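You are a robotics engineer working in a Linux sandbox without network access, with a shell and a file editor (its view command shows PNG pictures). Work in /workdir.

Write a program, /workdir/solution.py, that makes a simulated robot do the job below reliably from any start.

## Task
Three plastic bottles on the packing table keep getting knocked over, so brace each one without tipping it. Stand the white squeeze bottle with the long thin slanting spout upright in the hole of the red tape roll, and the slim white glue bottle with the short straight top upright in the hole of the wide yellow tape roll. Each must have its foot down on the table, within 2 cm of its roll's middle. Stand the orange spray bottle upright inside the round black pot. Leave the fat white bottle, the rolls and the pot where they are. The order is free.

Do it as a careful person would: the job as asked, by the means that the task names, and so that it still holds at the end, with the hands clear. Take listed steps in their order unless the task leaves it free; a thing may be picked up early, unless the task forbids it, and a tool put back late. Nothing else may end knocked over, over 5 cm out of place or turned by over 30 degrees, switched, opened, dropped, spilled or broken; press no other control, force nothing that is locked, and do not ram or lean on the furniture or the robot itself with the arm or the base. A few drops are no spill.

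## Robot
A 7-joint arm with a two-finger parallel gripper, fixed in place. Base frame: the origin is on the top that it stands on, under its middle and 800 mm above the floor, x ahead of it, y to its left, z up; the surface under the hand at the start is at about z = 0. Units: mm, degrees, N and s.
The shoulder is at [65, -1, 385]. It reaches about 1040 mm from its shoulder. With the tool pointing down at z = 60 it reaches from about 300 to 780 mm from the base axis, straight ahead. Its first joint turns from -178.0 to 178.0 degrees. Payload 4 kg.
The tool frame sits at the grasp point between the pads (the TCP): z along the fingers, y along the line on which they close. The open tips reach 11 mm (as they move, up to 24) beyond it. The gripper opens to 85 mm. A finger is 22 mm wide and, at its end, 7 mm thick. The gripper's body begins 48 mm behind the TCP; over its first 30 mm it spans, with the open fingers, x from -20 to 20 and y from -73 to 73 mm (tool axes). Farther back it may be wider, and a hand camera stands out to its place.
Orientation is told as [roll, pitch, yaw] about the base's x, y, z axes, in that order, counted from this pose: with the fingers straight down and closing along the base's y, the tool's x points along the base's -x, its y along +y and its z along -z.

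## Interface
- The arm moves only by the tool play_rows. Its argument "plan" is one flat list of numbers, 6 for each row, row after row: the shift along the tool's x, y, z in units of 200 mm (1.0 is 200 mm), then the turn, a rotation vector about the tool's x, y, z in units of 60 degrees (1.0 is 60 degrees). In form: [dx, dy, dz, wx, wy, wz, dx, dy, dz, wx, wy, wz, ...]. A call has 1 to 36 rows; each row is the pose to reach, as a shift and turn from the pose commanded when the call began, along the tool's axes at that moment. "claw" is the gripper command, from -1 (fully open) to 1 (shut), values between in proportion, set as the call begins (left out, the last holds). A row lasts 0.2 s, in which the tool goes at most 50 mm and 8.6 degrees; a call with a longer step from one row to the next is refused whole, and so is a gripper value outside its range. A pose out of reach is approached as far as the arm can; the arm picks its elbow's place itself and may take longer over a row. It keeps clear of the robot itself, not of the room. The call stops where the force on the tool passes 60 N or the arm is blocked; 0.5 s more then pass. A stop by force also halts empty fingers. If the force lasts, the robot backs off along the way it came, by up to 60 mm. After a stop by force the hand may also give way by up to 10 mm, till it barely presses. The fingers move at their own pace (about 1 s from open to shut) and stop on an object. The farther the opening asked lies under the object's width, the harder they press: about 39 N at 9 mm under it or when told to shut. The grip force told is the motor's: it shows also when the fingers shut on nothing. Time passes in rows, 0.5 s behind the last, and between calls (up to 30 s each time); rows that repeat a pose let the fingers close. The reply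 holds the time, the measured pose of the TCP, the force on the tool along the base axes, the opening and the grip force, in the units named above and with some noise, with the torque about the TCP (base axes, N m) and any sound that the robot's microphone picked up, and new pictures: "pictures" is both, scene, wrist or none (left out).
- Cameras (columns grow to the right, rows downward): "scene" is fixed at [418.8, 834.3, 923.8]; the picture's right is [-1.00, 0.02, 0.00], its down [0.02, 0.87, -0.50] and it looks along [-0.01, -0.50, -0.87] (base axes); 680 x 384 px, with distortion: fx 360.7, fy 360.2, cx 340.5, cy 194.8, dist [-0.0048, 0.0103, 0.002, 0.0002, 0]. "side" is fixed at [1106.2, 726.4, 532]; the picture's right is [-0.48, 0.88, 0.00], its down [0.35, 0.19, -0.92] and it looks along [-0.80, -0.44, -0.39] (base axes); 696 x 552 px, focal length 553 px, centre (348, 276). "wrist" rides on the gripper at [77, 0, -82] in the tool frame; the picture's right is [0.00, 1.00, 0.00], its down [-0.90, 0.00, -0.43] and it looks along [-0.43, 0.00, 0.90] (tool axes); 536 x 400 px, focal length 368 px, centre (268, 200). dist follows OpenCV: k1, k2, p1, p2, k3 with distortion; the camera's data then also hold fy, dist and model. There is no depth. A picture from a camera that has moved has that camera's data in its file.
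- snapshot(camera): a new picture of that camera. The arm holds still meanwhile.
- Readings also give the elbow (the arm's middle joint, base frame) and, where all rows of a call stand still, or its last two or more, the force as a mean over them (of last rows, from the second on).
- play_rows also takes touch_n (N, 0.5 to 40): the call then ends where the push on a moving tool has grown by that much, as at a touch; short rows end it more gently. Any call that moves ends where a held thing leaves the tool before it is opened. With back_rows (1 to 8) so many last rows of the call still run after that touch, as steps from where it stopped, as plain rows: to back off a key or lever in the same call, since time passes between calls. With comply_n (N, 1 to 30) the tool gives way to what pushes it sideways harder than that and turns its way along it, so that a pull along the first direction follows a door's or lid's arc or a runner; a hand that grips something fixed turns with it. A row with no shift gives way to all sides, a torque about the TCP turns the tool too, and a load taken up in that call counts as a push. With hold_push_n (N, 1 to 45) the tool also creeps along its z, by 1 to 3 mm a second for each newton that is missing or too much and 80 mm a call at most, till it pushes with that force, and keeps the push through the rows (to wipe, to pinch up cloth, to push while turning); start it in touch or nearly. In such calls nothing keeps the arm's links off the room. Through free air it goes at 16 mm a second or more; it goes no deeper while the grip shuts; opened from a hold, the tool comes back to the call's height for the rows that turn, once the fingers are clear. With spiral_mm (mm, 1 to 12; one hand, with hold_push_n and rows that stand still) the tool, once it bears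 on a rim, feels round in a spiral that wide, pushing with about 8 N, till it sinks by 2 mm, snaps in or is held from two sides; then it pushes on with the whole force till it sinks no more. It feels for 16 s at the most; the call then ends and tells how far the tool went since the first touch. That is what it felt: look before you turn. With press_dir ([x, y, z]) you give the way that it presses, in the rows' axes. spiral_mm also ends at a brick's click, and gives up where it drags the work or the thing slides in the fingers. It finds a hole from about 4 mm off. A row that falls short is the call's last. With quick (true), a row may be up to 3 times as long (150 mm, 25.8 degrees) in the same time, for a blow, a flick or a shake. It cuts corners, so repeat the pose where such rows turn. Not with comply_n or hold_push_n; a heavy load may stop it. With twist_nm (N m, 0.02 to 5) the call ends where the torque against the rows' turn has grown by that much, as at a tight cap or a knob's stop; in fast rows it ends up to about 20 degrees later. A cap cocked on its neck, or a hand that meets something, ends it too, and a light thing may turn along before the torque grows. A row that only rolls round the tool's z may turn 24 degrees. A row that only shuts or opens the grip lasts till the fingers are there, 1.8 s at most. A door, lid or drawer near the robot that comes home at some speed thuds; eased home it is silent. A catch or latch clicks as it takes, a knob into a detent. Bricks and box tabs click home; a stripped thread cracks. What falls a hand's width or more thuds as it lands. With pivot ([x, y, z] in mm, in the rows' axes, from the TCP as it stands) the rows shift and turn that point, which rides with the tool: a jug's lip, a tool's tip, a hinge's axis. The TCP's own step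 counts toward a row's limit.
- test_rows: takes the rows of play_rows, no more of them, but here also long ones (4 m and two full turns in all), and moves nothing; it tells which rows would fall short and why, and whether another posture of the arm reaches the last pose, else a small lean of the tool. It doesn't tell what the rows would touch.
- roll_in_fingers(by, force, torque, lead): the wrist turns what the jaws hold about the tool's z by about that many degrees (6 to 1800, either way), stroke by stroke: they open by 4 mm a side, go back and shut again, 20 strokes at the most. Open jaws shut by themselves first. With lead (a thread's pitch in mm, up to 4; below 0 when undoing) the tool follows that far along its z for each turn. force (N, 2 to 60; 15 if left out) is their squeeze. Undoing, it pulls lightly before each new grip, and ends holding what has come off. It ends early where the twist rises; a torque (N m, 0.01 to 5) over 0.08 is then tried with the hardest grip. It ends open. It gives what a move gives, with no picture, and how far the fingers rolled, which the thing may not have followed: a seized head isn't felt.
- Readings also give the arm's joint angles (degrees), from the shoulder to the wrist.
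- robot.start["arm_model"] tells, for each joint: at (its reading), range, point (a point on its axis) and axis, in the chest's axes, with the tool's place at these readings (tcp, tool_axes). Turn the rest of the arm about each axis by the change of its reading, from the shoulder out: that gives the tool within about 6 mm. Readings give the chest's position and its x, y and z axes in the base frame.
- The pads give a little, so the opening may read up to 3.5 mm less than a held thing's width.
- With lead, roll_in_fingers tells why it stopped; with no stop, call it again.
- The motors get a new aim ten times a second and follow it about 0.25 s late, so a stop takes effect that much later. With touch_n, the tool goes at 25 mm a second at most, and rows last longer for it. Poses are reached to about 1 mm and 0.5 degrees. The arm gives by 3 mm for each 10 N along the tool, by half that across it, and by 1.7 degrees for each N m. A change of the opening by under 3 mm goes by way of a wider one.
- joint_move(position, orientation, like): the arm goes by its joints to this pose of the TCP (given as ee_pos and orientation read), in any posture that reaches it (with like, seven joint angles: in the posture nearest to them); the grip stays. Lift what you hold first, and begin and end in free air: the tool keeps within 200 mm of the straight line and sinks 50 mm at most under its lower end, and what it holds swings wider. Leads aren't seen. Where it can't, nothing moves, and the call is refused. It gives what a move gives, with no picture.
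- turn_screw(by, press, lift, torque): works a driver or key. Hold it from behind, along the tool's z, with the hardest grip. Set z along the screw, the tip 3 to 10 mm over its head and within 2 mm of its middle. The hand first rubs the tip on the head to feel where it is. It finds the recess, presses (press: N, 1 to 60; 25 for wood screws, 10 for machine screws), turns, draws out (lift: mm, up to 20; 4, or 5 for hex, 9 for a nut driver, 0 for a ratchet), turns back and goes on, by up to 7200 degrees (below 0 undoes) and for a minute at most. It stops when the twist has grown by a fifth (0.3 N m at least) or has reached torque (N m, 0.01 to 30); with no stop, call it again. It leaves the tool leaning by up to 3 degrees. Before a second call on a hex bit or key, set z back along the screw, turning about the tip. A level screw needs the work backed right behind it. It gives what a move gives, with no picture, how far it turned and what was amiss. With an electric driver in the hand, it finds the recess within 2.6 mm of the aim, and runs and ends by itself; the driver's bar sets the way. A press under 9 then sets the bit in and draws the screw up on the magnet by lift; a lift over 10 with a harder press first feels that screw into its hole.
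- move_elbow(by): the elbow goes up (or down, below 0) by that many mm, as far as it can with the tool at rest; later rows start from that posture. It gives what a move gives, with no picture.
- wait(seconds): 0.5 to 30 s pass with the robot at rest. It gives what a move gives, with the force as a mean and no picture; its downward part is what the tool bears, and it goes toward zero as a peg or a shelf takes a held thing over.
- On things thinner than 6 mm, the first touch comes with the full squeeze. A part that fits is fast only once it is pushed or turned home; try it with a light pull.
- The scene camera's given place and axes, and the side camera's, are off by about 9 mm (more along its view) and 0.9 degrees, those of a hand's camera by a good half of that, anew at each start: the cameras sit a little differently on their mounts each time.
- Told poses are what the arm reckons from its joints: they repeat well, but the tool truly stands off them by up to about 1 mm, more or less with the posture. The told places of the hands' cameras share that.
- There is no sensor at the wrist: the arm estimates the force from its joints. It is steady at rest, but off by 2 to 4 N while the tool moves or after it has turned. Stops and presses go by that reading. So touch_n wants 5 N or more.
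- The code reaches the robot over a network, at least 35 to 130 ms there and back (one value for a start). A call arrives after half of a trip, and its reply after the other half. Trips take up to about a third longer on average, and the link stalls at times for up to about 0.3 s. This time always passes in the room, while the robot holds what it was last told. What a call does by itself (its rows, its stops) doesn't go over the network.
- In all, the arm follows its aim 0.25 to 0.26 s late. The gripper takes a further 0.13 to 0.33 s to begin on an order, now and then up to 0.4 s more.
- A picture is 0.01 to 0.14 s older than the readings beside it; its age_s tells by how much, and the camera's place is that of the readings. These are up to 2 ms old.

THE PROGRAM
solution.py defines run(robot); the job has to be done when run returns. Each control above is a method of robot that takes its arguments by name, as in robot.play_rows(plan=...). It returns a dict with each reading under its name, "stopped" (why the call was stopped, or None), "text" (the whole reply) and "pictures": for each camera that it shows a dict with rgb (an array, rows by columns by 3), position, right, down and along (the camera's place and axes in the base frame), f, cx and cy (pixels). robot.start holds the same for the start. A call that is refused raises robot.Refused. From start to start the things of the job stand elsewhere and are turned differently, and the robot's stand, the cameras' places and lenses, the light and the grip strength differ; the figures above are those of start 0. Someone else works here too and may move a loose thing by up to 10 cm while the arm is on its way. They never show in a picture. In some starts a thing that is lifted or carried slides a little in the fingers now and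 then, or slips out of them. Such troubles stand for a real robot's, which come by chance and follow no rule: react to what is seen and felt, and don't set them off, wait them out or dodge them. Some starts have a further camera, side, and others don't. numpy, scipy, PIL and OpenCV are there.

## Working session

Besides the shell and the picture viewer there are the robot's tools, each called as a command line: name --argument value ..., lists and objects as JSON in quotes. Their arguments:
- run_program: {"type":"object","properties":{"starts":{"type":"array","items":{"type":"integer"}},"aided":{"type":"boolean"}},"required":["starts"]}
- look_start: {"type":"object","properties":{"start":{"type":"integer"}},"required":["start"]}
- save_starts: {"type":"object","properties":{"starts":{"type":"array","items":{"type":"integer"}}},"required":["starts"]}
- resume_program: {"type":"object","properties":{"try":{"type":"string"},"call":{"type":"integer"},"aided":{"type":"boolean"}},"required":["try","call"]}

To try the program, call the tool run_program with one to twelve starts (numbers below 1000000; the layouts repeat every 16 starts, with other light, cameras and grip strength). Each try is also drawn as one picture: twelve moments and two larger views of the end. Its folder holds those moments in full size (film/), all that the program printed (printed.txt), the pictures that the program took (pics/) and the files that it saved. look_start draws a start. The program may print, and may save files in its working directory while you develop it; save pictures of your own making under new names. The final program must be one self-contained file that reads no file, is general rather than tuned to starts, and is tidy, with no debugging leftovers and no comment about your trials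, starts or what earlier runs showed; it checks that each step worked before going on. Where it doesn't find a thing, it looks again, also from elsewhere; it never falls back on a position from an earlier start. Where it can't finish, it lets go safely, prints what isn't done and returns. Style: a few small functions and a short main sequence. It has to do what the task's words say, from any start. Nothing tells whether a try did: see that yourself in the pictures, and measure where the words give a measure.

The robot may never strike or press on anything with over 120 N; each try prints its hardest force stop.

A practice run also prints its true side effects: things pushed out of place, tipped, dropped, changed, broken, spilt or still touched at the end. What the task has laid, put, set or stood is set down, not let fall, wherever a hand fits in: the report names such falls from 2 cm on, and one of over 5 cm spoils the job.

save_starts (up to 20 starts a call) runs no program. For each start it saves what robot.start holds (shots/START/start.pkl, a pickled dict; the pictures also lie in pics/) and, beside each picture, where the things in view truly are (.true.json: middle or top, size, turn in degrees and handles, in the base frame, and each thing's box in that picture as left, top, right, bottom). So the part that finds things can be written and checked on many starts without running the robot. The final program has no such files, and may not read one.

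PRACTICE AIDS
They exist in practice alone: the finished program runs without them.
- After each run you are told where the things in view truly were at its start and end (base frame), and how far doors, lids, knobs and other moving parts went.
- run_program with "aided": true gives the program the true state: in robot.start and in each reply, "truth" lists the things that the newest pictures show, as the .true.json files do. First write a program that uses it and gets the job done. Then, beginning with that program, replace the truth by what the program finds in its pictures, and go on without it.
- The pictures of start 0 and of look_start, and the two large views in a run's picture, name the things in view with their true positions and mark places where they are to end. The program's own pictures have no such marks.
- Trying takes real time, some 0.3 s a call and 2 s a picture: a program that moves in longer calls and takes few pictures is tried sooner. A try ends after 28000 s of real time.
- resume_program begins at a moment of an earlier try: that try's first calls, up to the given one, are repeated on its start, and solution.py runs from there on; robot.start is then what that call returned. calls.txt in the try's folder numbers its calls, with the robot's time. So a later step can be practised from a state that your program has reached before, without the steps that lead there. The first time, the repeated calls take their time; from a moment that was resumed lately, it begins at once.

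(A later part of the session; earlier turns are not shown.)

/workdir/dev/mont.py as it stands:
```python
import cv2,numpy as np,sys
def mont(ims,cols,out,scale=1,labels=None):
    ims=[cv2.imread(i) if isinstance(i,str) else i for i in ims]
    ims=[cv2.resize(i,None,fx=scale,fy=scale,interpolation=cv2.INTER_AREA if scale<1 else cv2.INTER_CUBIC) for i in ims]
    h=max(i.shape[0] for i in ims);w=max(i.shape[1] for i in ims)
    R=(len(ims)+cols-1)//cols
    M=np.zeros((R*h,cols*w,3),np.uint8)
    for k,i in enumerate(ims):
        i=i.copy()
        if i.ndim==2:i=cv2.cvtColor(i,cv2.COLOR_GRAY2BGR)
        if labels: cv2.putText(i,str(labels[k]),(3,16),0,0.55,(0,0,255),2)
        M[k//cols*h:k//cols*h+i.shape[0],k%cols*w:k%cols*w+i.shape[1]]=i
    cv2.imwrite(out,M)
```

```bash
cd /workdir; python -c "
import pickle,json,numpy as np
seen={}
for s in range(4,20):
    d=pickle.load(open(f'shots/{s}/start.pkl','rb'))
    T={}
    for c in d['pictures']:
        for t in json.load(open(f'shots/{s}/pics/000_{c}.true.json'))['things']: T[t['name']]=t; seen[t['name']]=t
    print(s,d['ee_pos'],d['orientation'],d['joint angles'],len(d['pictures']), d['pictures']['scene']['position'],d['pictures']['wrist']['f'])
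    print('    ','; '.join('%s %s %s'%(n,[int(x) for x in t['centre'][:2]],t.get('yaw'))  for n,t in T.items() if 'size' in t and 'centre' in t))
for t in seen.values():print(t)
"
```

```text
4 [552.4, 267.1, 284.8] [0.0, 0.0, 0.0] [18.3, 41.2, -19.3, 71.4, 13.4, 69.6, 142.2] 3 [-769.1  380.3  940.6] 368.4
     wash bottle [454, 670] 5.0; packing table [1053, 545] -135.0; glue bottle [692, 316] -173.0; small spray bottle [651, 156] -131.0; roll of packing tape [553, 290] -135.0; hand coder [404, 148] -135.0; tape roll [399, 393] -135.0; alcohol bottle [509, 580] -135.0; sorting tray [583, 576] -135.0
5 [497.6, 149.7, 305.6] [0.1, 0.0, 0.0] [-8.2, 32.6, -42.5, 90.9, 23.4, 65.7, 140.5] 3 [150.  725.1 996.5] 368.4
     wash bottle [418, 705] 5.0; packing table [1018, 580] -135.0; glue bottle [793, 81] -171.0; small spray bottle [654, 295] 28.0; hand coder [368, 183] -135.0; roll of packing tape [532, 228] -135.0
6 [102.7, 429.2, 288.9] [0.0, 0.0, 0.0] [76.5, 24.2, -10.7, 99.3, 5.2, 57.0, 90.9] 3 [1129.9  475.3  773.5] 368.4
     wash bottle [418, 705] 5.0; packing table [1018, 580] -135.0; glue bottle [725, 173] -70.0; small spray bottle [778, 436] 52.0; slop pot [133, 368] 8.0; tape roll [308, 542] -135.0; hand coder [368, 183] -135.0; roll of packing tape [401, 446] -135.0
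7 [542.1, 44.6, 306.7] [0.0, -0.1, -0.2] [-27.4, 41.1, -58.1, 86.1, 35.8, 72.7, 144.8] 3 [-675.9  769.5 1489.1] 368.4
     wash bottle [418, 705] 5.0; packing table [1018, 580] -135.0; glue bottle [613, 96] -67.0; small spray bottle [743, 122] 51.0; hand coder [368, 183] -135.0; roll of packing tape [552, 237] -135.0; coiled green belt [559, -233] -135.0
8 [508.9, -79.2, 340.7] [0.0, 0.0, 0.0] [23.5, 29.1, 52.1, 90.8, -23.8, 71.9, -147.4] 3 [-65.  638.2 834.8] 368.4
     wash bottle [489, 635] 5.0; packing table [1089, 509] -135.0; glue bottle [754, 65] -63.0; small spray bottle [854, 157] 150.0; hand coder [439, 113] -135.0; coiled green belt [629, -304] -135.0
9 [140.3, 525.0, 258.5] [0.0, 0.0, 0.0] [75.9, 37.9, -9.0, 81.1, 6.2, 61.5, 94.0] 3 [1383.6 -200.7  967. ] 368.4
     wash bottle [489, 635] 5.0; packing table [1089, 509] -135.0; glue bottle [653, 40] 41.0; small spray bottle [849, 46] 126.0; slop pot [300, 488] 83.0; tape roll [223, 332] -135.0; alcohol bottle [544, 545] -135.0
10 [374.4, 234.6, 276.6] [0.0, 0.0, 0.0] [21.7, 21.6, -19.7, 107.4, 9.0, 52.5, 134.4] 3 [  84.2 1007.2 1186.7] 368.4
     wash bottle [454, 670] 5.0; packing table [1053, 545] -135.0; glue bottle [945, 17] -57.0; small spray bottle [743, 350] -67.0; slop pot [184, 410] -140.0; hand coder [404, 148] -135.0; roll of packing tape [538, 210] -135.0; tape roll [313, 503] -135.0; alcohol bottle [509, 580] -135.0
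11 [533.0, -107.3, 356.9] [-0.1, 0.0, 0.0] [16.0, 30.9, 47.7, 82.9, -23.0, 76.2, -147.0] 3 [1091.6   55.   863.1] 368.4
     wash bottle [489, 705] 5.0; packing table [1089, 580] -135.0; glue bottle [600, 48] 24.0; small spray bottle [668, 205] -106.0; coiled green belt [629, -233] -135.0; hand coder [439, 183] -135.0
12 [451.6, 88.3, 353.7] [0.1, -0.1, -0.1] [-33.1, 31.7, -70.5, 96.7, 30.9, 74.0, 136.3] 3 [-19.1 506.1 908.1] 368.4
     wash bottle [489, 635] 5.0; packing table [1089, 509] -135.0; glue bottle [752, 157] 166.0; small spray bottle [857, 348] 62.0; hand coder [439, 113] -135.0; roll of packing tape [545, 199] -135.0; tape roll [267, 200] -135.0
13 [530.1, 124.3, 348.4] [0.0, -0.2, 0.0] [-16.8, 37.5, -56.3, 81.3, 31.4, 77.5, 139.4] 3 [-165.6 1025.6 1177.3] 368.4
     wash bottle [454, 741] 5.0; packing table [1053, 615] -135.0; glue bottle [798, 155] 111.0; small spray bottle [780, 298] -19.0; hand coder [404, 219] -135.0; roll of packing tape [502, 362] -135.0
14 [286.7, -419.2, 264.9] [0.0, 0.0, 0.0] [-60.2, 30.5, 2.4, 92.8, -1.4, 56.7, -117.0] 3 [272.2 444.1 823.5] 368.4
     wash bottle [795, 153] -40.0; packing table [1130, -360] 180.0; glue bottle [572, -536] 31.0; small spray bottle [873, -286] 111.0; coiled green belt [230, -610] -180.0; hand coder [390, -181] 180.0; roll of packing tape [542, -367] 180.0
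15 [396.7, 180.6, 277.6] [0.0, 0.0, 0.0] [4.8, 22.1, -30.8, 108.8, 14.0, 52.8, 137.7] 3 [1143.5  128.   719.8] 368.4
     wash bottle [454, 670] 5.0; packing table [1054, 544] -135.0; glue bottle [561, 48] 162.0; small spray bottle [771, 228] -138.0; hand coder [404, 148] -135.0; slop pot [182, 265] -61.0; roll of packing tape [619, 227] -135.0; tape roll [347, 411] -135.0
16 [477.7, 202.1, 262.8] [0.0, 0.0, -0.1] [5.8, 33.0, -30.4, 94.7, 19.1, 57.5, 137.3] 3 [ 516.4  997.2 1239.6] 368.4
     wash bottle [454, 670] 5.0; packing table [1053, 545] -135.0; glue bottle [767, 197] 61.0; small spray bottle [612, 169] 133.0; slop pot [198, 247] -120.0; hand coder [404, 148] -135.0; roll of packing tape [441, 407] -135.0; tape roll [231, 405] -135.0; alcohol bottle [509, 580] -135.0; sorting tray [583, 576] -135.0
17 [540.0, 59.1, 266.6] [0.0, 0.0, 0.1] [-24.2, 42.7, -54.1, 89.9, 36.8, 66.7, 142.4] 3 [-279.   567.9  867.3] 368.4
     wash bottle [454, 812] 5.0; packing table [1053, 686] -135.0; glue bottle [774, 79] 125.0; small spray bottle [747, 372] 159.0; coiled green belt [594, -127] -135.0; hand coder [404, 289] -135.0; roll of packing tape [462, 384] -135.0
18 [502.0, 208.9, 297.5] [0.0, 0.0, 0.0] [5.1, 33.8, -32.7, 86.5, 19.3, 65.3, 138.6] 3 [874.2 814.3 883.8] 368.4
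     wash bottle [524, 670] 5.0; packing table [1124, 545] -135.0; glue bottle [630, 55] 156.0; small spray bottle [920, 243] 101.0; hand coder [474, 148] -135.0; tape roll [556, 254] -135.0; roll of packing tape [749, 265] -135.0; slop pot [252, 444] -79.0; alcohol bottle [580, 580] -135.0
19 [411.5, 354.8, 281.9] [0.0, 0.0, 0.0] [43.2, 32.2, -3.1, 86.4, 1.9, 61.5, 133.4] 3 [1423.4 -335.4 1013. ] 368.4
     wash bottle [489, 705] 5.0; packing table [1089, 580] -135.0; glue bottle [958, 80] -149.0; small spray bottle [891, 454] 143.0; hand coder [439, 183] -135.0; roll of packing tape [445, 318] -135.0; slop pot [242, 211] -116.0; tape roll [285, 540] -135.0; alcohol bottle [544, 615] -135.0; sorting tray [619, 612] -135.0
{'name': 'wash bottle', 'centre': [489.0, 705.0, 102.0], 'size': [96.0, 56.0, 188.0], 'yaw': 5.0, 'tilt': 0, 'foot_top_z': [8.0, 196.0], 'box': [116, 289, 151, 342]}
{'name': 'packing table', 'centre': [1089.0, 580.0, -400.0], 'size': [4652.0, 1239.0, 800.0], 'yaw': -135.0, 'tilt': 0, 'foot_top_z': [-800.0, 0.0], 'box': [0, 181, 696, 552]}
{'name': 'glue bottle', 'centre': [958.0, 80.0, 68.0], 'size': [60.0, 60.0, 135.0], 'yaw': -149.0, 'tilt': 0, 'foot_top_z': [0.0, 135.0], 'box': [329, 207, 348, 251]}
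{'name': 'small spray bottle', 'centre': [891.0, 454.0, 112.0], 'size': [99.0, 52.0, 225.0], 'yaw': 143.0, 'tilt': 0, 'foot_top_z': [0.0, 225.0], 'box': [210, 194, 238, 256]}
{'name': 'small spray bottle trigger', 'centre': [926.0, 213.0, 180.0], 'handles': [[927.0, 206.0, 175.0]], 'moves': 'turns', 'axis': [0.98, 0.18, 0.0], 'pivot': [925.0, 217.0, 203.0], 'now': -0.0, 'shut_open': [0.0, 20.0], 'box': [172, 190, 180, 209]}
{'name': 'roll of packing tape', 'centre': [445.0, 318.0, 25.0], 'size': [110.0, 110.0, 50.0], 'yaw': -135.0, 'tilt': 0, 'foot_top_z': [0.0, 50.0], 'box': [313, 309, 366, 356]}
{'name': 'hand coder', 'centre': [439.0, 183.0, 103.0], 'size': [50.0, 222.0, 205.0], 'yaw': -135.0, 'tilt': 0, 'foot_top_z': [0.0, 205.0], 'box': [372, 246, 418, 355]}
{'name': 'tape roll', 'centre': [285.0, 540.0, 24.0], 'size': [100.0, 100.0, 48.0], 'yaw': -135.0, 'tilt': 0, 'foot_top_z': [0.0, 48.0], 'box': [226, 379, 290, 443]}
{'name': 'alcohol bottle', 'centre': [544.0, 615.0, 103.0], 'size': [94.0, 94.0, 190.0], 'yaw': -135.0, 'tilt': 0, 'foot_top_z': [8.0, 198.0], 'box': [153, 259, 207, 345]}
{'name': 'sorting tray', 'centre': [619.0, 612.0, 58.0], 'size': [270.0, 400.0, 115.0], 'yaw': -135.0, 'tilt': 0, 'foot_top_z': [0.0, 115.0], 'box': [43, 248, 281, 401]}
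{'name': 'slop pot', 'centre': [242.0, 211.0, 50.0], 'size': [130.0, 127.0, 100.0], 'yaw': -116.0, 'tilt': 0, 'foot_top_z': [0.0, 100.0], 'box': [405, 317, 480, 401]}
{'name': 'coiled green belt', 'centre': [594.0, -127.0, 10.0], 'size': [400.0, 320.0, 20.0], 'yaw': -135.0, 'tilt': 0, 'foot_top_z': [0.0, 20.0], 'box': [513, 299, 663, 345]}
```

```bash
cd /workdir; python -c "import torch" ; python -c "import numba"; python -c "import matplotlib"; pip list 2>/dev/null | head -30; free -g
cat > dev/base.py <<'E'
import numpy as np, cv2, pickle, time
from scipy.spatial.transform import Rotation as Rot, Slerp
FLIP = np.diag([-1.0, 1.0, -1.0])
CAM = np.array([77.0, 0, -82]); CAMDIR = np.array([-0.43, 0, 0.903])
def axes(heading, tilt):
    return Rot.from_euler("yz", [-tilt, heading], degrees=True).as_matrix() @ np.diag([1.0, -1.0, -1.0])
def pose(r):
    return np.array(r["ee_pos"]), Rot.from_euler("xyz", r["orientation"], degrees=True).as_matrix() @ FLIP
def rpy(R): return Rot.from_matrix(R @ FLIP).as_euler("xyz", degrees=True).tolist()
def ik(p,R):
    w=p-309.5*R[:,2]-[60,0,385]
    d=np.linalg.norm(w); az=np.arctan2(w[1],w[0])
    if not 260<d<728: return None
    el=np.pi-np.arccos((420.8**2+314.4**2-d*d)/(2*420.8*314.4))
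    sh=np.arccos(w[2]/d)-np.arccos((420.8**2+d*d-314.4**2)/(2*420.8*d))
    F=Rot.from_euler("yz",[sh+el,az]).as_matrix()
    a,b,c=Rot.from_matrix(F.T@R@np.diag([-1.,-1,1])).as_euler("ZYZ",degrees=True)
    if abs(a)+abs(c)>180: a,b,c=a-np.sign(a)*180,-b,c-np.sign(c)*180
    if abs(b)>114: return None
    return [np.degrees(az),np.degrees(sh),0,np.degrees(el),-a,b,-c]
class Arm:
    def __init__(s,robot):
        s.robot=robot; s.now=robot.start; s.T={}; s.log=[]; s.note(robot.start)
    def note(s,r,tag=''):
        s.now=r
        t=r.get('truth')
        if t:
            if isinstance(t,dict): t=t.get('things',[])
            for x in t: s.T[x['name']]=x
        if r.get('pictures'): s.log.append(dict(r,tag=tag))
        return r
    def jump(s,p,R):
        q=ik(p,R)
        try:
            r=s.note(s.robot.joint_move(position=[float(x) for x in p],orientation=rpy(R),**({'like':[float(x) for x in q]} if q else {})))
        except s.robot.Refused as e:
            print('refused',p.round(),q,e); return None
        print('jump',p.round(),np.round(q) if q else None,r['joint angles'],r['ee_pos'],r['stopped'],r['time_s'])
        return r
    def rows(s,path,step=40,turn=7):
        p0,R0=pose(s.now); rows=[]; a,A=p0,R0
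        for b,B in path:
            rv=Rot.from_matrix(A.T@B).as_rotvec()
            n=int(max(np.linalg.norm(b-a)/step,np.degrees(np.linalg.norm(rv))/turn))+1
            for t in np.arange(1,n+1)/n:
                rows.append((a+t*(b-a),A@Rot.from_rotvec(t*rv).as_matrix()))
            a,A=b,B
        return rows
    def move(s,path,step=40,turn=7,**kw):
        rows=s.rows(path,step,turn)
        for i in range(0,len(rows),20):
            p0,R0=pose(s.now)
            plan=np.concatenate([np.r_[R0.T@(p-p0)/200,Rot.from_matrix(R0.T@R).as_rotvec(degrees=True)/60] for p,R in rows[i:i+20]])
            r=s.note(s.robot.play_rows(plan=plan.tolist(),**kw))
            if r['stopped']: break
        print('move',np.round(path[-1][0]),r['ee_pos'],r['joint angles'],'F',r['ft_force'],'w',r['gripper_width'],r['finger_force'],r['stopped'],r['time_s'])
        return r
    def grip(s,c):
        r=s.note(s.robot.play_rows(plan=[0]*6,claw=c)); print('grip',c,r['gripper_width'],r['finger_force'],r['ft_force'],r['stopped']); return r
    def snap(s,cam='wrist',tag=''):
        now=s.now
        r=s.note(s.robot.snapshot(camera=cam),tag)
        if 'ee_pos' not in r: s.now=now
        return r
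def view(target,heading,tilt,dist):
    R=axes(heading,tilt)
    return np.array(target,float)-R@(CAM+dist*CAMDIR),R
def azim(p): return np.degrees(np.arctan2(p[1],p[0]-60))
E
cat dev/base.py > solution.py; cat >> solution.py <<'E'
def run(robot):
    a=Arm(robot)
    print(robot.start.get('truth'))
    p,R=pose(a.now)
    a.move([(p+[0,0,150],R)])
    for h in (75,45,15):
        R=axes(h,45); d=np.array([np.cos(np.radians(h)),np.sin(np.radians(h)),0])
        a.jump(np.array([60,0,520])+400*d,R); r=a.snap(tag='survey')
    print(r['text'], list(r))
    for h in (15,45):
        R=axes(h,55); d=np.array([np.cos(np.radians(h)),np.sin(np.radians(h)),0])
        a.jump(np.array([60,0,420])+520*d,R); r=a.snap(tag='survey')
    for name,c in (('wash',[474,672,120]),('glue',[767,197,70]),('spray',[612,169,120])):
        for dh,tilt,dist in ((0,60,330),(-60,80,400),(60,80,400)):
            p,R=view(c,azim(c)+dh,tilt,dist)
            p[2]=max(p[2],270)
            if a.jump(p+[0,0,100],R):
                a.move([(p,R)]); a.snap(tag=name); a.move([(p+[0,0,100],R)])
    for name,c in (('yellow',[441,407,50]),('red',[231,405,48]),('pot',[198,247,80])):
        for dh,tilt,dist in ((0,25,340),(-80,60,420)):
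            p,R=view(c,azim(c)+dh*(1 if name=='yellow' else -1),tilt,dist)
            p[2]=max(p[2],260)
            if a.jump(p+[0,0,100],R):
                a.move([(p,R)]); a.snap(tag=name); a.move([(p+[0,0,100],R)])
    a.snap('side');a.snap('scene')
    pickle.dump(a.log,open('log.pkl','wb'))
E
```

```text
               total        used        free      shared  buff/cache   available
Mem:               3           0           3           0           0           3
Swap:              0           0           0Traceback (most recent call last):
  File "<string>", line 1, in <module>
    import torch
ModuleNotFoundError: No module named 'torch'
Traceback (most recent call last):
  File "<string>", line 1, in <module>
    import numba
ModuleNotFoundError: No module named 'numba'
Traceback (most recent call last):
  File "<string>", line 1, in <module>
    import matplotlib
ModuleNotFoundError: No module named 'matplotlib'
```

run_program --starts '[0]' --aided true

```text
start 0: the program ran to its end; ended at 170 s after 67 calls; force stops 0; side effects: none; picture: runs/002_start0/film.png
truly, at the start (base frame, mm): wash bottle middle [454.0, 670.0, 102.0], turned 5.0 degrees; packing table middle [1053.0, 545.0, -400.0], turned -135.0 degrees; glue bottle middle [767.0, 197.0, 68.0], turned 61.0 degrees; small spray bottle middle [612.0, 169.0, 112.0], turned 133.0 degrees; tape roll middle [231.0, 405.0, 24.0], turned -135.0 degrees; slop pot middle [198.0, 247.0, 50.0], turned -120.0 degrees
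truly, at the end (base frame, mm): wash bottle middle [454.0, 670.0, 102.0], turned 5.0 degrees; packing table middle [1053.0, 545.0, -400.0], turned -135.0 degrees; glue bottle middle [767.0, 197.0, 68.0], turned 61.0 degrees; small spray bottle middle [612.0, 169.0, 112.0], turned 133.0 degrees; slop pot top [198.0, 247.0, 4.0], turned -120.0 degrees; hand coder middle [404.0, 148.0, 103.0], turned -135.0 degrees; small spray bottle trigger middle [633.0, 147.0, 180.0], turned to -0.0 degrees (shut 0.0, open 20.0); slop pot middle [198.0, 247.0, 50.0], turned -120.0 degrees
truly, parts that move: small spray bottle trigger turns from 0 (shut) to 20 (open) degrees: -0 at the start, -0 to -0 on the way, -0 at the end
.41724013369162), np.float64(-103.49598701680297), np.float64(-41.766506074296586)] it found no way there; nothing moved
jump [419. 383. 383.] [47. 15.  0. 99.  0. 41. -0.] [46.9, 14.7, 0.3, 99.4, -0.6, 40.8, 0.7] [418.7, 383.7, 383.3] None 114.2
move [419. 383. 283.] [419.2, 382.2, 282.6] [46.6, 22.5, 0.0, 109.4, 0.0, 23.3, 0.2] F [-1.6, 0.8, 2.6] w 85.1 0.0 None 115.5
move [419. 383. 383.] [418.4, 383.5, 383.7] [46.5, 14.7, -0.4, 99.3, 0.4, 41.0, -0.2] F [-2.3, 0.6, 2.5] w 85.1 0.0 None 116.8
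jump [269. 519. 388.] [  91.   58.    0.   43.   51.  112. -119.] [91.7, 58.3, 1.4, 43.1, 49.6, 112.0, -118.2] [268.7, 519.3, 388.7] None 123.5
move [269. 519. 288.] [269.3, 520.2, 288.0] [91.2, 64.1, -0.4, 49.7, 48.1, 104.4, -129.1] F [-1.3, 0.6, 2.6] w 85.1 0.0 None 124.8
move [269. 519. 388.] [269.2, 518.1, 388.5] [91.6, 57.6, 1.2, 44.1, 49.4, 111.3, -119.0] F [-1.2, 1.2, 2.8] w 85.1 0.1 None 126.1
jump [218. 375. 381.] [ 67.  -0.   0. 118.  -0.  38.   0.] [63.2, -0.3, -3.5, 117.5, -0.4, 37.8, 0.6] [218.8, 375.7, 381.5] None 132.9
move [218. 375. 281.] [218.3, 374.4, 281.2] [63.3, 9.7, -3.9, 129.5, 2.1, 15.8, -1.9] F [-1.4, 0.8, 2.5] w 85.1 0.1 None 134.1
move [218. 375. 381.] [217.5, 374.7, 381.5] [61.4, -0.4, -5.5, 117.6, -0.3, 37.7, 0.4] F [-2.5, 0.5, 1.7] w 85.1 0.1 None 135.4
jump [404. 293. 386.] [ 15.  46.   0.  69. -42. 108. 136.] [12.4, 46.3, -3.9, 69.3, -40.4, 107.0, 134.3] [403.5, 293.1, 386.5] None 142.9
move [404. 293. 286.] [403.4, 293.0, 285.4] [12.8, 54.0, -3.1, 74.1, -38.6, 98.0, 142.8] F [-1.0, 0.2, -0.1] w 85.1 0.2 None 144.2
move [404. 293. 386.] [404.0, 293.4, 387.4] [12.8, 46.1, -3.5, 69.0, -40.3, 107.2, 133.9] F [-1.1, 1.3, 0.6] w 85.1 0.1 None 145.5
jump [182. 219. 413.] [ 61. -26.   0. 129.   0.  52.  -0.] [58.8, -26.3, -0.6, 128.8, -1.1, 52.7, 2.0] [182.6, 218.6, 413.0] None 152.9
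move [182. 219. 313.] [181.8, 219.5, 312.9] [30.8, -19.0, -19.1, 145.1, -22.0, 29.8, 27.5] F [-1.4, 0.5, 2.8] w 85.1 0.0 None 155.3
move [182. 219. 413.] [182.6, 218.1, 414.0] [29.1, -28.2, -14.6, 128.5, -16.9, 55.5, 23.7] F [-3.2, 1.2, 0.8] w 85.1 0.1 None 156.7
jump [357. 117. 418.] [  -6.   34.    0.   86.  149. -112.  -31.] [-5.4, 34.3, 1.3, 86.3, 148.9, -112.1, -29.9] [357.4, 116.8, 418.1] None 166.9
move [357. 117. 318.] [356.9, 117.3, 318.2] [-5.0, 42.6, 1.6, 92.2, 150.7, -99.9, -22.6] F [0.1, 0.2, 1.1] w 85.1 0.0 None 168.1
move [357. 117. 418.] [356.8, 116.7, 419.0] [-4.7, 33.8, 1.7, 86.2, 149.3, -112.0, -29.8] F [-0.7, 0.7, 0.2] w 85.1 0.0 None 169.4
```

```bash
cd /workdir; ls runs/ runs/002_start0 runs/002_start0/pics; cut -c1-330 runs/002_start0/printed.txt | head -60; python -c "
import sys;sys.path.insert(0,'dev')
from mont import *
import pickle
L=pickle.load(open('runs/002_start0/log.pkl','rb'))
L=[l for l in L[1:] if 'wrist' in l['pictures']]
mont([l['pictures']['wrist']['rgb'][...,::-1] for l in L],4,'v/a.png',0.9,labels=[f'{i+1} '+l['tag'] for i,l in enumerate(L)])
"
```

```text
runs/:
002_start0

runs/002_start0:
calls.txt
film
film.png
log.pkl
pics
printed.txt
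solution.py

runs/002_start0/pics:
000_scene.json
000_scene.png
000_side.json
000_side.png
000_wrist.json
000_wrist.png
004_wrist.json
004_wrist.png
006_wrist.json
006_wrist.png
008_wrist.json
008_wrist.png
011_wrist.json
011_wrist.png
013_wrist.json
013_wrist.png
017_wrist.json
017_wrist.png
022_wrist.json
022_wrist.png
027_wrist.json
027_wrist.png
032_wrist.json
032_wrist.png
037_wrist.json
037_wrist.png
042_wrist.json
042_wrist.png
048_wrist.json
048_wrist.png
054_wrist.json
054_wrist.png
059_wrist.json
059_wrist.png
064_wrist.json
064_wrist.png
069_wrist.json
069_wrist.png
074_wrist.json
074_wrist.png
079_wrist.json
079_wrist.png
081_side.json
081_side.png
082_scene.json
082_scene.png
[{'name': 'wash bottle', 'centre': [454.0, 670.0, 102.0], 'size': [96.0, 56.0, 188.0], 'yaw': 5.0, 'tilt': 0, 'foot_top_z': [8.0, 196.0]}, {'name': 'packing table', 'centre': [1053.0, 545.0, -400.0], 'size': [4652.0, 1239.0, 800.0], 'yaw': -135.0, 'tilt': 0, 'foot_top_z': [-800.0, 0.0]}, {'name': 'glue bottle', 'centre': [767.0,
move [ 80. 453. 458.] [80.2, 452.8, 457.9] [80.1, 19.8, -10.8, 73.1, 3.6, 87.3, 89.5] F [-0.1, 0.5, -0.3] w 85.1 0.1 None 1.4
jump [164. 386. 520.] [ 75. -18.   0. 116.  -0.  37.   0.] [71.9, -18.0, -1.8, 116.6, -2.2, 36.3, 2.4] [164.0, 386.2, 519.3] None 7.0
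jump [343. 283. 520.] [ 45. -18.   0. 116.  -0.  37.   0.] [44.3, -17.9, 0.0, 116.3, -1.1, 36.7, 1.4] [343.3, 282.9, 519.9] None 9.2
jump [446. 104. 520.] [ 15. -18.   0. 116.  -0.  37.  -0.] [15.2, -17.9, 0.5, 116.3, -0.3, 36.8, 0.6] [446.8, 103.4, 520.2] None 11.4
taken ['stopped', 'text', 'taken', 'truth', 'pictures']
jump [562. 135. 420.] [ 15.   4.   0. 127.  -0.  -6.   0.] [13.7, 4.1, -1.2, 126.9, 0.3, -5.8, -0.2] [562.0, 134.2, 419.7] None 14.5
jump [428. 368. 420.] [ 45.   4.   0. 127.   0.  -6.  -0.] [43.7, 4.1, -1.3, 127.0, -3.2, -6.1, 3.2] [428.0, 367.7, 420.1] None 16.7
jump [393. 540. 384.] [ 58.  22.   0. 116.   0. -19.  -0.] [58.0, 22.1, -0.4, 116.3, -1.0, -18.2, 0.9] [393.0, 540.3, 383.9] None 18.6
move [393. 540. 284.] [393.2, 540.6, 284.5] [57.1, 35.5, -1.3, 121.7, -0.2, -37.4, 1.1] F [-2.1, 0.8, 2.9] w 85.1 0.0 None 19.8
move [393. 540. 384.] [392.9, 540.1, 384.6] [56.4, 22.1, -2.0, 116.3, -0.6, -18.4, 1.3] F [-2.2, 1.0, 3.1] w 85.1 0.2 None 21.1
jump [216. 679. 370.] [ 102.   73.    0.   33. -104. -100.   72.] [101.6, 72.9, -2.6, 32.9, -101.2, -101.3, 71.4] [215.0, 679.2, 370.6] None 28.0
move [216. 679. 270.] [215.8, 678.8, 269.9] [101.2, 81.1, -4.0, 32.9, -101.0, -99.4, 63.4] F [-1.1, 1.2, 2.7] w 85.1 0.0 None 29.2
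move [216. 679. 370.] [216.4, 680.2, 369.4] [101.5, 73.0, -2.3, 32.5, -101.8, -101.0, 72.1] F [-1.2, 1.5, 2.5] w 85.1 0.0 None 30.5
jump [597. 445. 370.] [  15.   73.    0.   33.  104. -100.  -72.] [14.7, 72.9, 1.0, 32.9, 102.5, -100.9, -71.7] [596.9, 445.0, 369.8] None 46.9
move [597. 445. 270.] [596.6, 443.6, 270.1] [15.0, 81.0, 2.5, 32.5, 102.6, -99.4, -64.1] F [-0.2, 2.1, 1.1] w 85.1 0.0 None 48.3
move [597. 445. 370.] [596.7, 444.9, 369.2] [15.2, 72.5, 2.8, 33.2, 101.7, -101.1, -71.6] F [-1.7, 0.9, 0.4] w 85.1 0.1 None 49.6
jump [618. 156. 370.] [ 16.  18.   0. 127.  -0. -26.  -0.] [15.2, 18.6, 0.3, 127.2, 1.9, -26.0, -1.5] [618.1, 155.4, 369.7] None 55.7
move [618. 156. 270.] [617.8, 155.4, 270.5] [16.1, 34.5, 0.9, 132.1, 0.5, -46.5, -0.6] F [-2.0, 0.1, 2.6] w 85.1 0.1 None 57.0
move [618. 156. 370.] [618.0, 155.6, 370.0] [15.9, 18.3, 0.6, 126.9, 0.4, -25.0, -0.3] F [-1.5, 0.7, 2.6] w 85.1 0.1 None 58.3
jump [582. 378. 370.] [  63.   65.    0.   51. -107. -101.   61.] [62.1, 65.4, -1.6, 50.8, -105.2, -101.3, 60.4] [581.9, 378.4, 369.8] None 64.8
move [582. 378. 270.] [582.2, 377.8, 270.1] [61.7, 74.5, -2.6, 49.2, -106.1, -99.7, 53.1] F [-1.1, 1.1, 3.3] w 85.1 0.1 None 66.1
move [582. 378. 370.] [582.8, 377.5, 370.5] [61.5, 65.0, -3.1, 50.9, -104.5, -101.6, 60.7] F [-1.1, 0.5, 3.4] w 85.1 0.2 None 67.5
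jump [703. -53. 370.] [ -32.   65.    0.   51.  107. -101.  -61.] [-31.2, 65.4, 1.3, 50.3, 105.7, -101.6, -60.8] [702.4, -53.5, 370.3] None 78.9
move [703. -53. 270.] [702.8, -53.3, 270.9] [-30.8, 74.1, 2.4, 49.9, 105.9, -99.5, -52.9] F [-0.4, 1.0, 2.2] w 85.1 0.0 None 80.1
move [703. -53. 370.] [702.4, -52.7, 368.6] [-30.6, 64.8, 2.8, 51.1, 105.2, -101.4, -60.9] F [-1.3, 0.9, 1.0] w 85.1 0.0 None 81.4
refused [464. 124. 384.] None it found no way there; nothing moved
jump [423. 345. 370.] [  76.   53.    0.   79. -117. -103.   42.] [75.9, 53.6, 0.2, 78.9, -117.4, -103.4, 41.8] [422.5, 345.6, 369.8] None 100.0
move [423. 345. 270.] [423.1, 344.9, 270.5] [75.4, 63.5, -0.5, 78.4, -118.9, -99.0, 32.9] F [-0.5, 1.3, 3.4] w 85.1 0.0 None 101.2
move [423. 345. 370.] [423.0, 345.3, 369.6] [75.3, 53.4, -0.8, 78.9, -117.1, -103.7, 41.9] F [-0.7, 1.3, 3.5] w 85.1 0.1 None 102.6
refused [554. -83. 370.] [np.float64(-41.75685696090177), np.float64(53.455619169038606), 0, np.float64(78.89962721793125), np.float64(117.41724013369162), np.float64(-103.49598701680297), np.float64(-41.766506074296586)] it found no way there; nothing moved
jump [419. 383. 383.] [47. 15.  0. 99.  0. 41. -0.] [46.9, 14.7, 0.3, 99.4, -0.6, 40.8, 0.7] [418.7, 383.7, 383.3] None 114.2
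move [419. 383. 283.] [419.2, 382.2, 282.6] [46.6, 22.5, 0.0, 109.4, 0.0, 23.3, 0.2] F [-1.6, 0.8, 2.6] w 85.1 0.0 None 115.5
move [419. 383. 383.] [418.4, 383.5, 383.7] [46.5, 14.7, -0.4, 99.3, 0.4, 41.0, -0.2] F [-2.3, 0.6, 2.5] w 85.1 0.0 None 116.8
jump [269. 519. 388.] [  91.   58.    0.   43.   51.  112. -119.] [91.7, 58.3, 1.4, 43.1, 49.6, 112.0, -118.2] [268.7, 519.3, 388.7] None 123.5
move [269. 519. 288.] [269.3, 520.2, 288.0] [91.2, 64.1, -0.4, 49.7, 48.1, 104.4, -129.1] F [-1.3, 0.6, 2.6] w 85.1 0.0 None 124.8
move [269. 519. 388.] [269.2, 518.1, 388.5] [91.6, 57.6, 1.2, 44.1, 49.4, 111.3, -119.0] F [-1.2, 1.2, 2.8] w 85.1 0.1 None 126.1
jump [218. 375. 381.] [ 67.  -0.   0. 118.  -0.  38.   0.] [63.2, -0.3, -3.5, 117.5, -0.4, 37.8, 0.6] [218.8, 375.7, 381.5] None 132.9
move [218. 375. 281.] [218.3, 374.4, 281.2] [63.3, 9.7, -3.9, 129.5, 2.1, 15.8, -1.9] F [-1.4, 0.8, 2.5] w 85.1 0.1 None 134.1
move [218. 375. 381.] [217.5, 374.7, 381.5] [61.4, -0.4, -5.5, 117.6, -0.3, 37.7, 0.4] F [-2.5, 0.5, 1.7] w 85.1 0.1 None 135.4
jump [404. 293. 386.] [ 15.  46.   0.  69. -42. 108. 136.] [12.4, 46.3, -3.9, 69.3, -40.4, 107.0, 134.3] [403.5, 293.1, 386.5] None 142.9
move [404. 293. 286.] [403.4, 293.0, 285.4] [12.8, 54.0, -3.1, 74.1, -38.6, 98.0, 142.8] F [-1.0, 0.2, -0.1] w 85.1 0.2 None 144.2
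move [404. 293. 386.] [404.0, 293.4, 387.4] [12.8, 46.1, -3.5, 69.0, -40.3, 107.2, 133.9] F [-1.1, 1.3, 0.6] w 85.1 0.1 None 145.5
jump [182. 219. 413.] [ 61. -26.   0. 129.   0.  52.  -0.] [58.8, -26.3, -0.6, 128.8, -1.1, 52.7, 2.0] [182.6, 218.6, 413.0] None 152.9
move [182. 219. 313.] [181.8, 219.5, 312.9] [30.8, -19.0, -19.1, 145.1, -22.0, 29.8, 27.5] F [-1.4, 0.5, 2.8] w 85.1 0.0 None 155.3
move [182. 219. 413.] [182.6, 218.1, 414.0] [29.1, -28.2, -14.6, 128.5, -16.9, 55.5, 23.7] F [-3.2, 1.2, 0.8] w 85.1 0.1 None 156.7
jump [357. 117. 418.] [  -6.   34.    0.   86.  149. -112.  -31.] [-5.4, 34.3, 1.3, 86.3, 148.9, -112.1, -29.9] [357.4, 116.8, 418.1] None 166.9
move [357. 117. 318.] [356.9, 117.3, 318.2] [-5.0, 42.6, 1.6, 92.2, 150.7, -99.9, -22.6] F [0.1, 0.2, 1.1] w 85.1 0.0 None 168.1
move [357. 117. 418.] [356.8, 116.7, 419.0] [-4.7, 33.8, 1.7, 86.2, 149.3, -112.0, -29.8] F [-0.7, 0.7, 0.2] w 85.1 0.0 None 169.4
```

View /workdir/v/a.png

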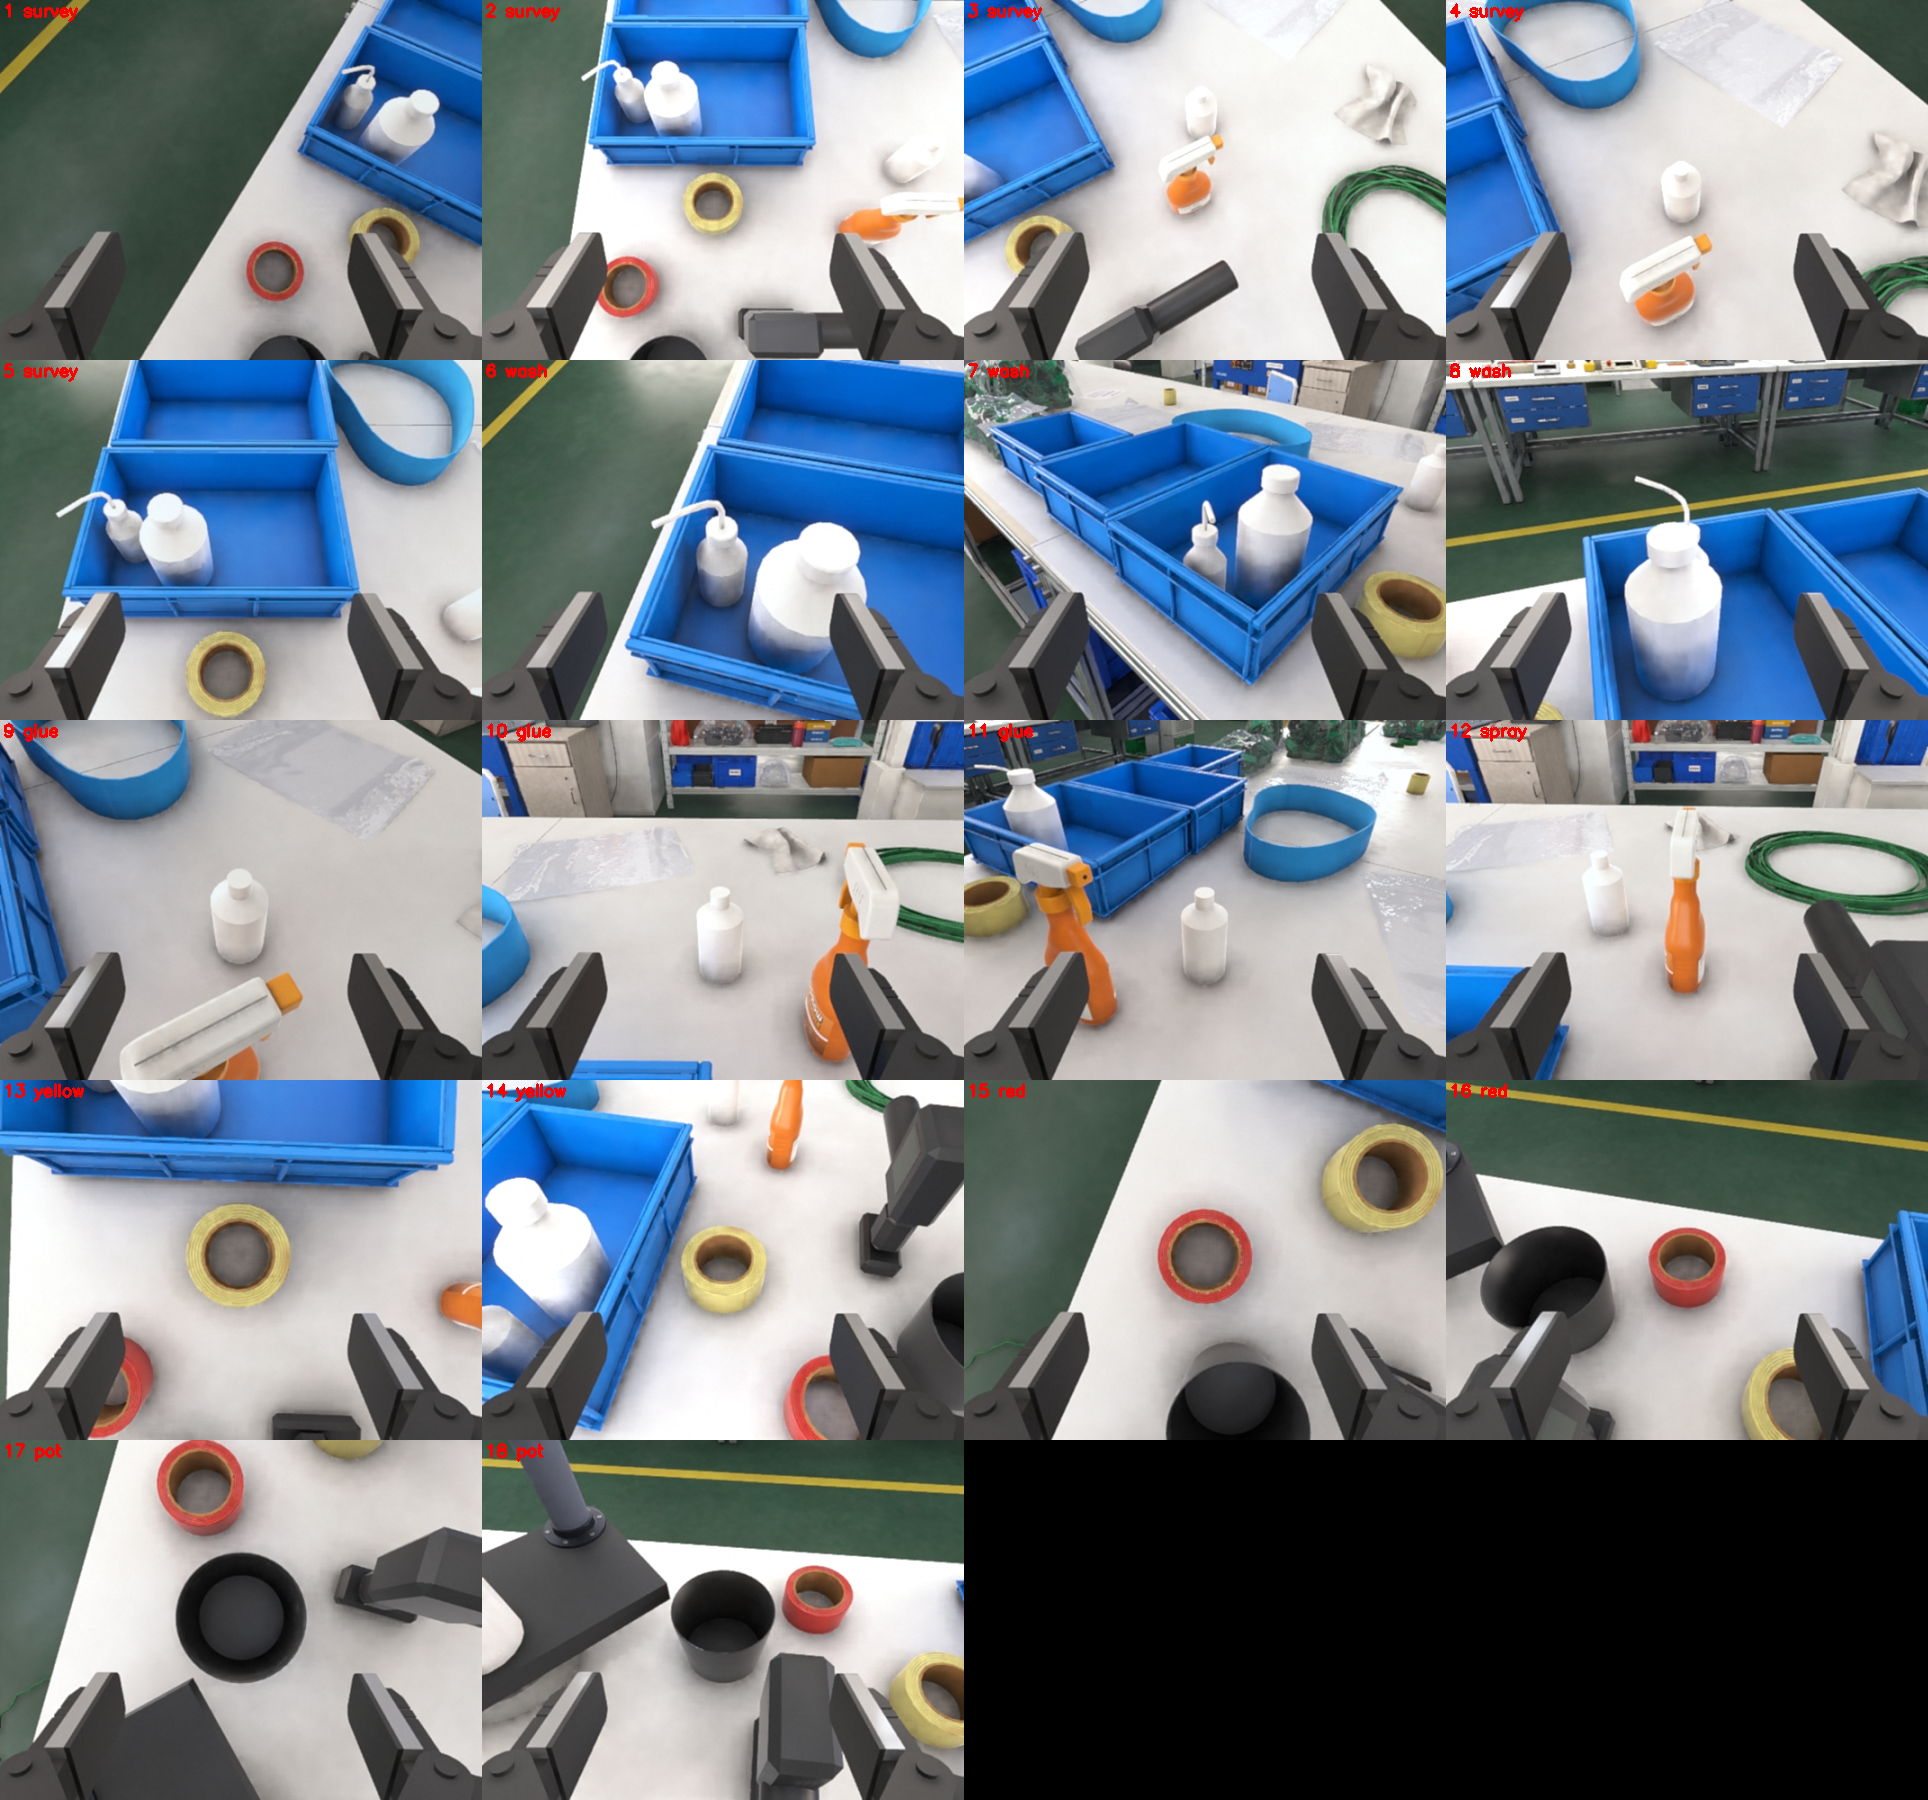

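```bash
cd /workdir; cat > dev/util.py <<'E'
import pickle,json,numpy as np,cv2,glob,os
from mont import mont
def proj(c,P):
    d=np.asarray(P,float)-c['position']; z=d@c['along']; x=d@c['right']/z; y=d@c['down']/z
    if c.get('dist') is not None:
        k1,k2,p1,p2,k3=c['dist']; r=x*x+y*y; g=1+k1*r+k2*r*r+k3*r**3
        x,y=x*g+2*p1*x*y+p2*(r+2*x*x),y*g+p1*(r+2*y*y)+2*p2*x*y
    return np.stack([c['cx']+c['f']*x,c['cy']+c.get('fy',c['f'])*y],-1)
def start(s): return pickle.load(open(f'/workdir/shots/{s}/start.pkl','rb'))
def truth(s):
    T={}
    for d in glob.glob('/workdir/shots/*'):
        if int(d.split('/')[-1])%16==s%16:
            for f in glob.glob(d+'/pics/*.true.json'):
                for t in json.load(open(f))['things']:
                    if 'centre' in t: T[t['name']]=t
    return T
def rect(c,ctr,u=None,W=70,H=240,k=3.5):
    ctr=np.array([ctr[0],ctr[1],0.]);d=ctr-c['position']
    if u is None: u=np.array([d[1],-d[0],0]);u/=np.linalg.norm(u)
    a,z=np.meshgrid(np.arange(-W*k,W*k)/k,np.arange(H*k,-20*k,-1)/k)
    uv=proj(c,ctr+a[...,None]*u+z[...,None]*[0,0,1]).astype(np.float32)-.5
    im=cv2.remap(c['rgb'][...,::-1].copy(),uv[...,0],uv[...,1],cv2.INTER_CUBIC)
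    for zz in range(0,H,20):
        cv2.putText(im,str(zz),(0,int((H-zz)*k)+4),0,.4,(255,0,255),1)
        for aa in range(-W,W,10): cv2.circle(im,(int((aa+W)*k),int((H-zz)*k)),1,(255,0,255) if aa else (0,255,0),-1)
    return im
E
cd dev; python -c "
from util import *
out=[]
for s in range(20):
    t=truth(s)['small spray bottle']
    for n in ('side','scene'):
        c=start(s)['pictures'][n];d=np.array(t['centre'])-c['position']
        a=(np.degrees(np.arctan2(d[1],d[0]))-t['yaw'])%180
        out.append((c['f']/(d@c['along']),s,n,a,np.degrees(np.arcsin(-d[2]/np.linalg.norm(d)))))
out.sort(reverse=True)
ims=[];lab=[]
for o in [o for o in out if abs(o[3]-90)<30][:4]:
    print(o);t=truth(o[1])['small spray bottle'];y=np.radians(t['yaw'])
    ims.append(rect(start(o[1])['pictures'][o[2]],t['centre'],np.array([np.cos(y),np.sin(y),0]),k=3))
L=pickle.load(open('../runs/002_start0/log.pkl','rb'))
ims.append(rect(L[12]['pictures']['wrist'],[612,169],k=3))
ims.append(rect(L[0]['pictures']['side'],[474,672],k=3))
ims.append(rect(L[0]['pictures']['side'],[767,197],k=3))
ims.append(rect(start(7)['pictures']['side'],[438,707],np.array([.996,.087,0]),k=3))
mont(ims,4,'../v/a.png')
"
```

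```text
(np.float64(0.693769228268547), 16, 'side', np.float64(93.15426567804127), np.float64(20.72396432403876))
(np.float64(0.6823860518909445), 0, 'side', np.float64(95.43927637933342), np.float64(29.414627960882974))
(np.float64(0.5009962734382295), 11, 'scene', np.float64(86.5005561490334), np.float64(59.108431775678426))
(np.float64(0.4997705755945079), 4, 'side', np.float64(69.78349124887552), np.float64(22.999613536027752))
```

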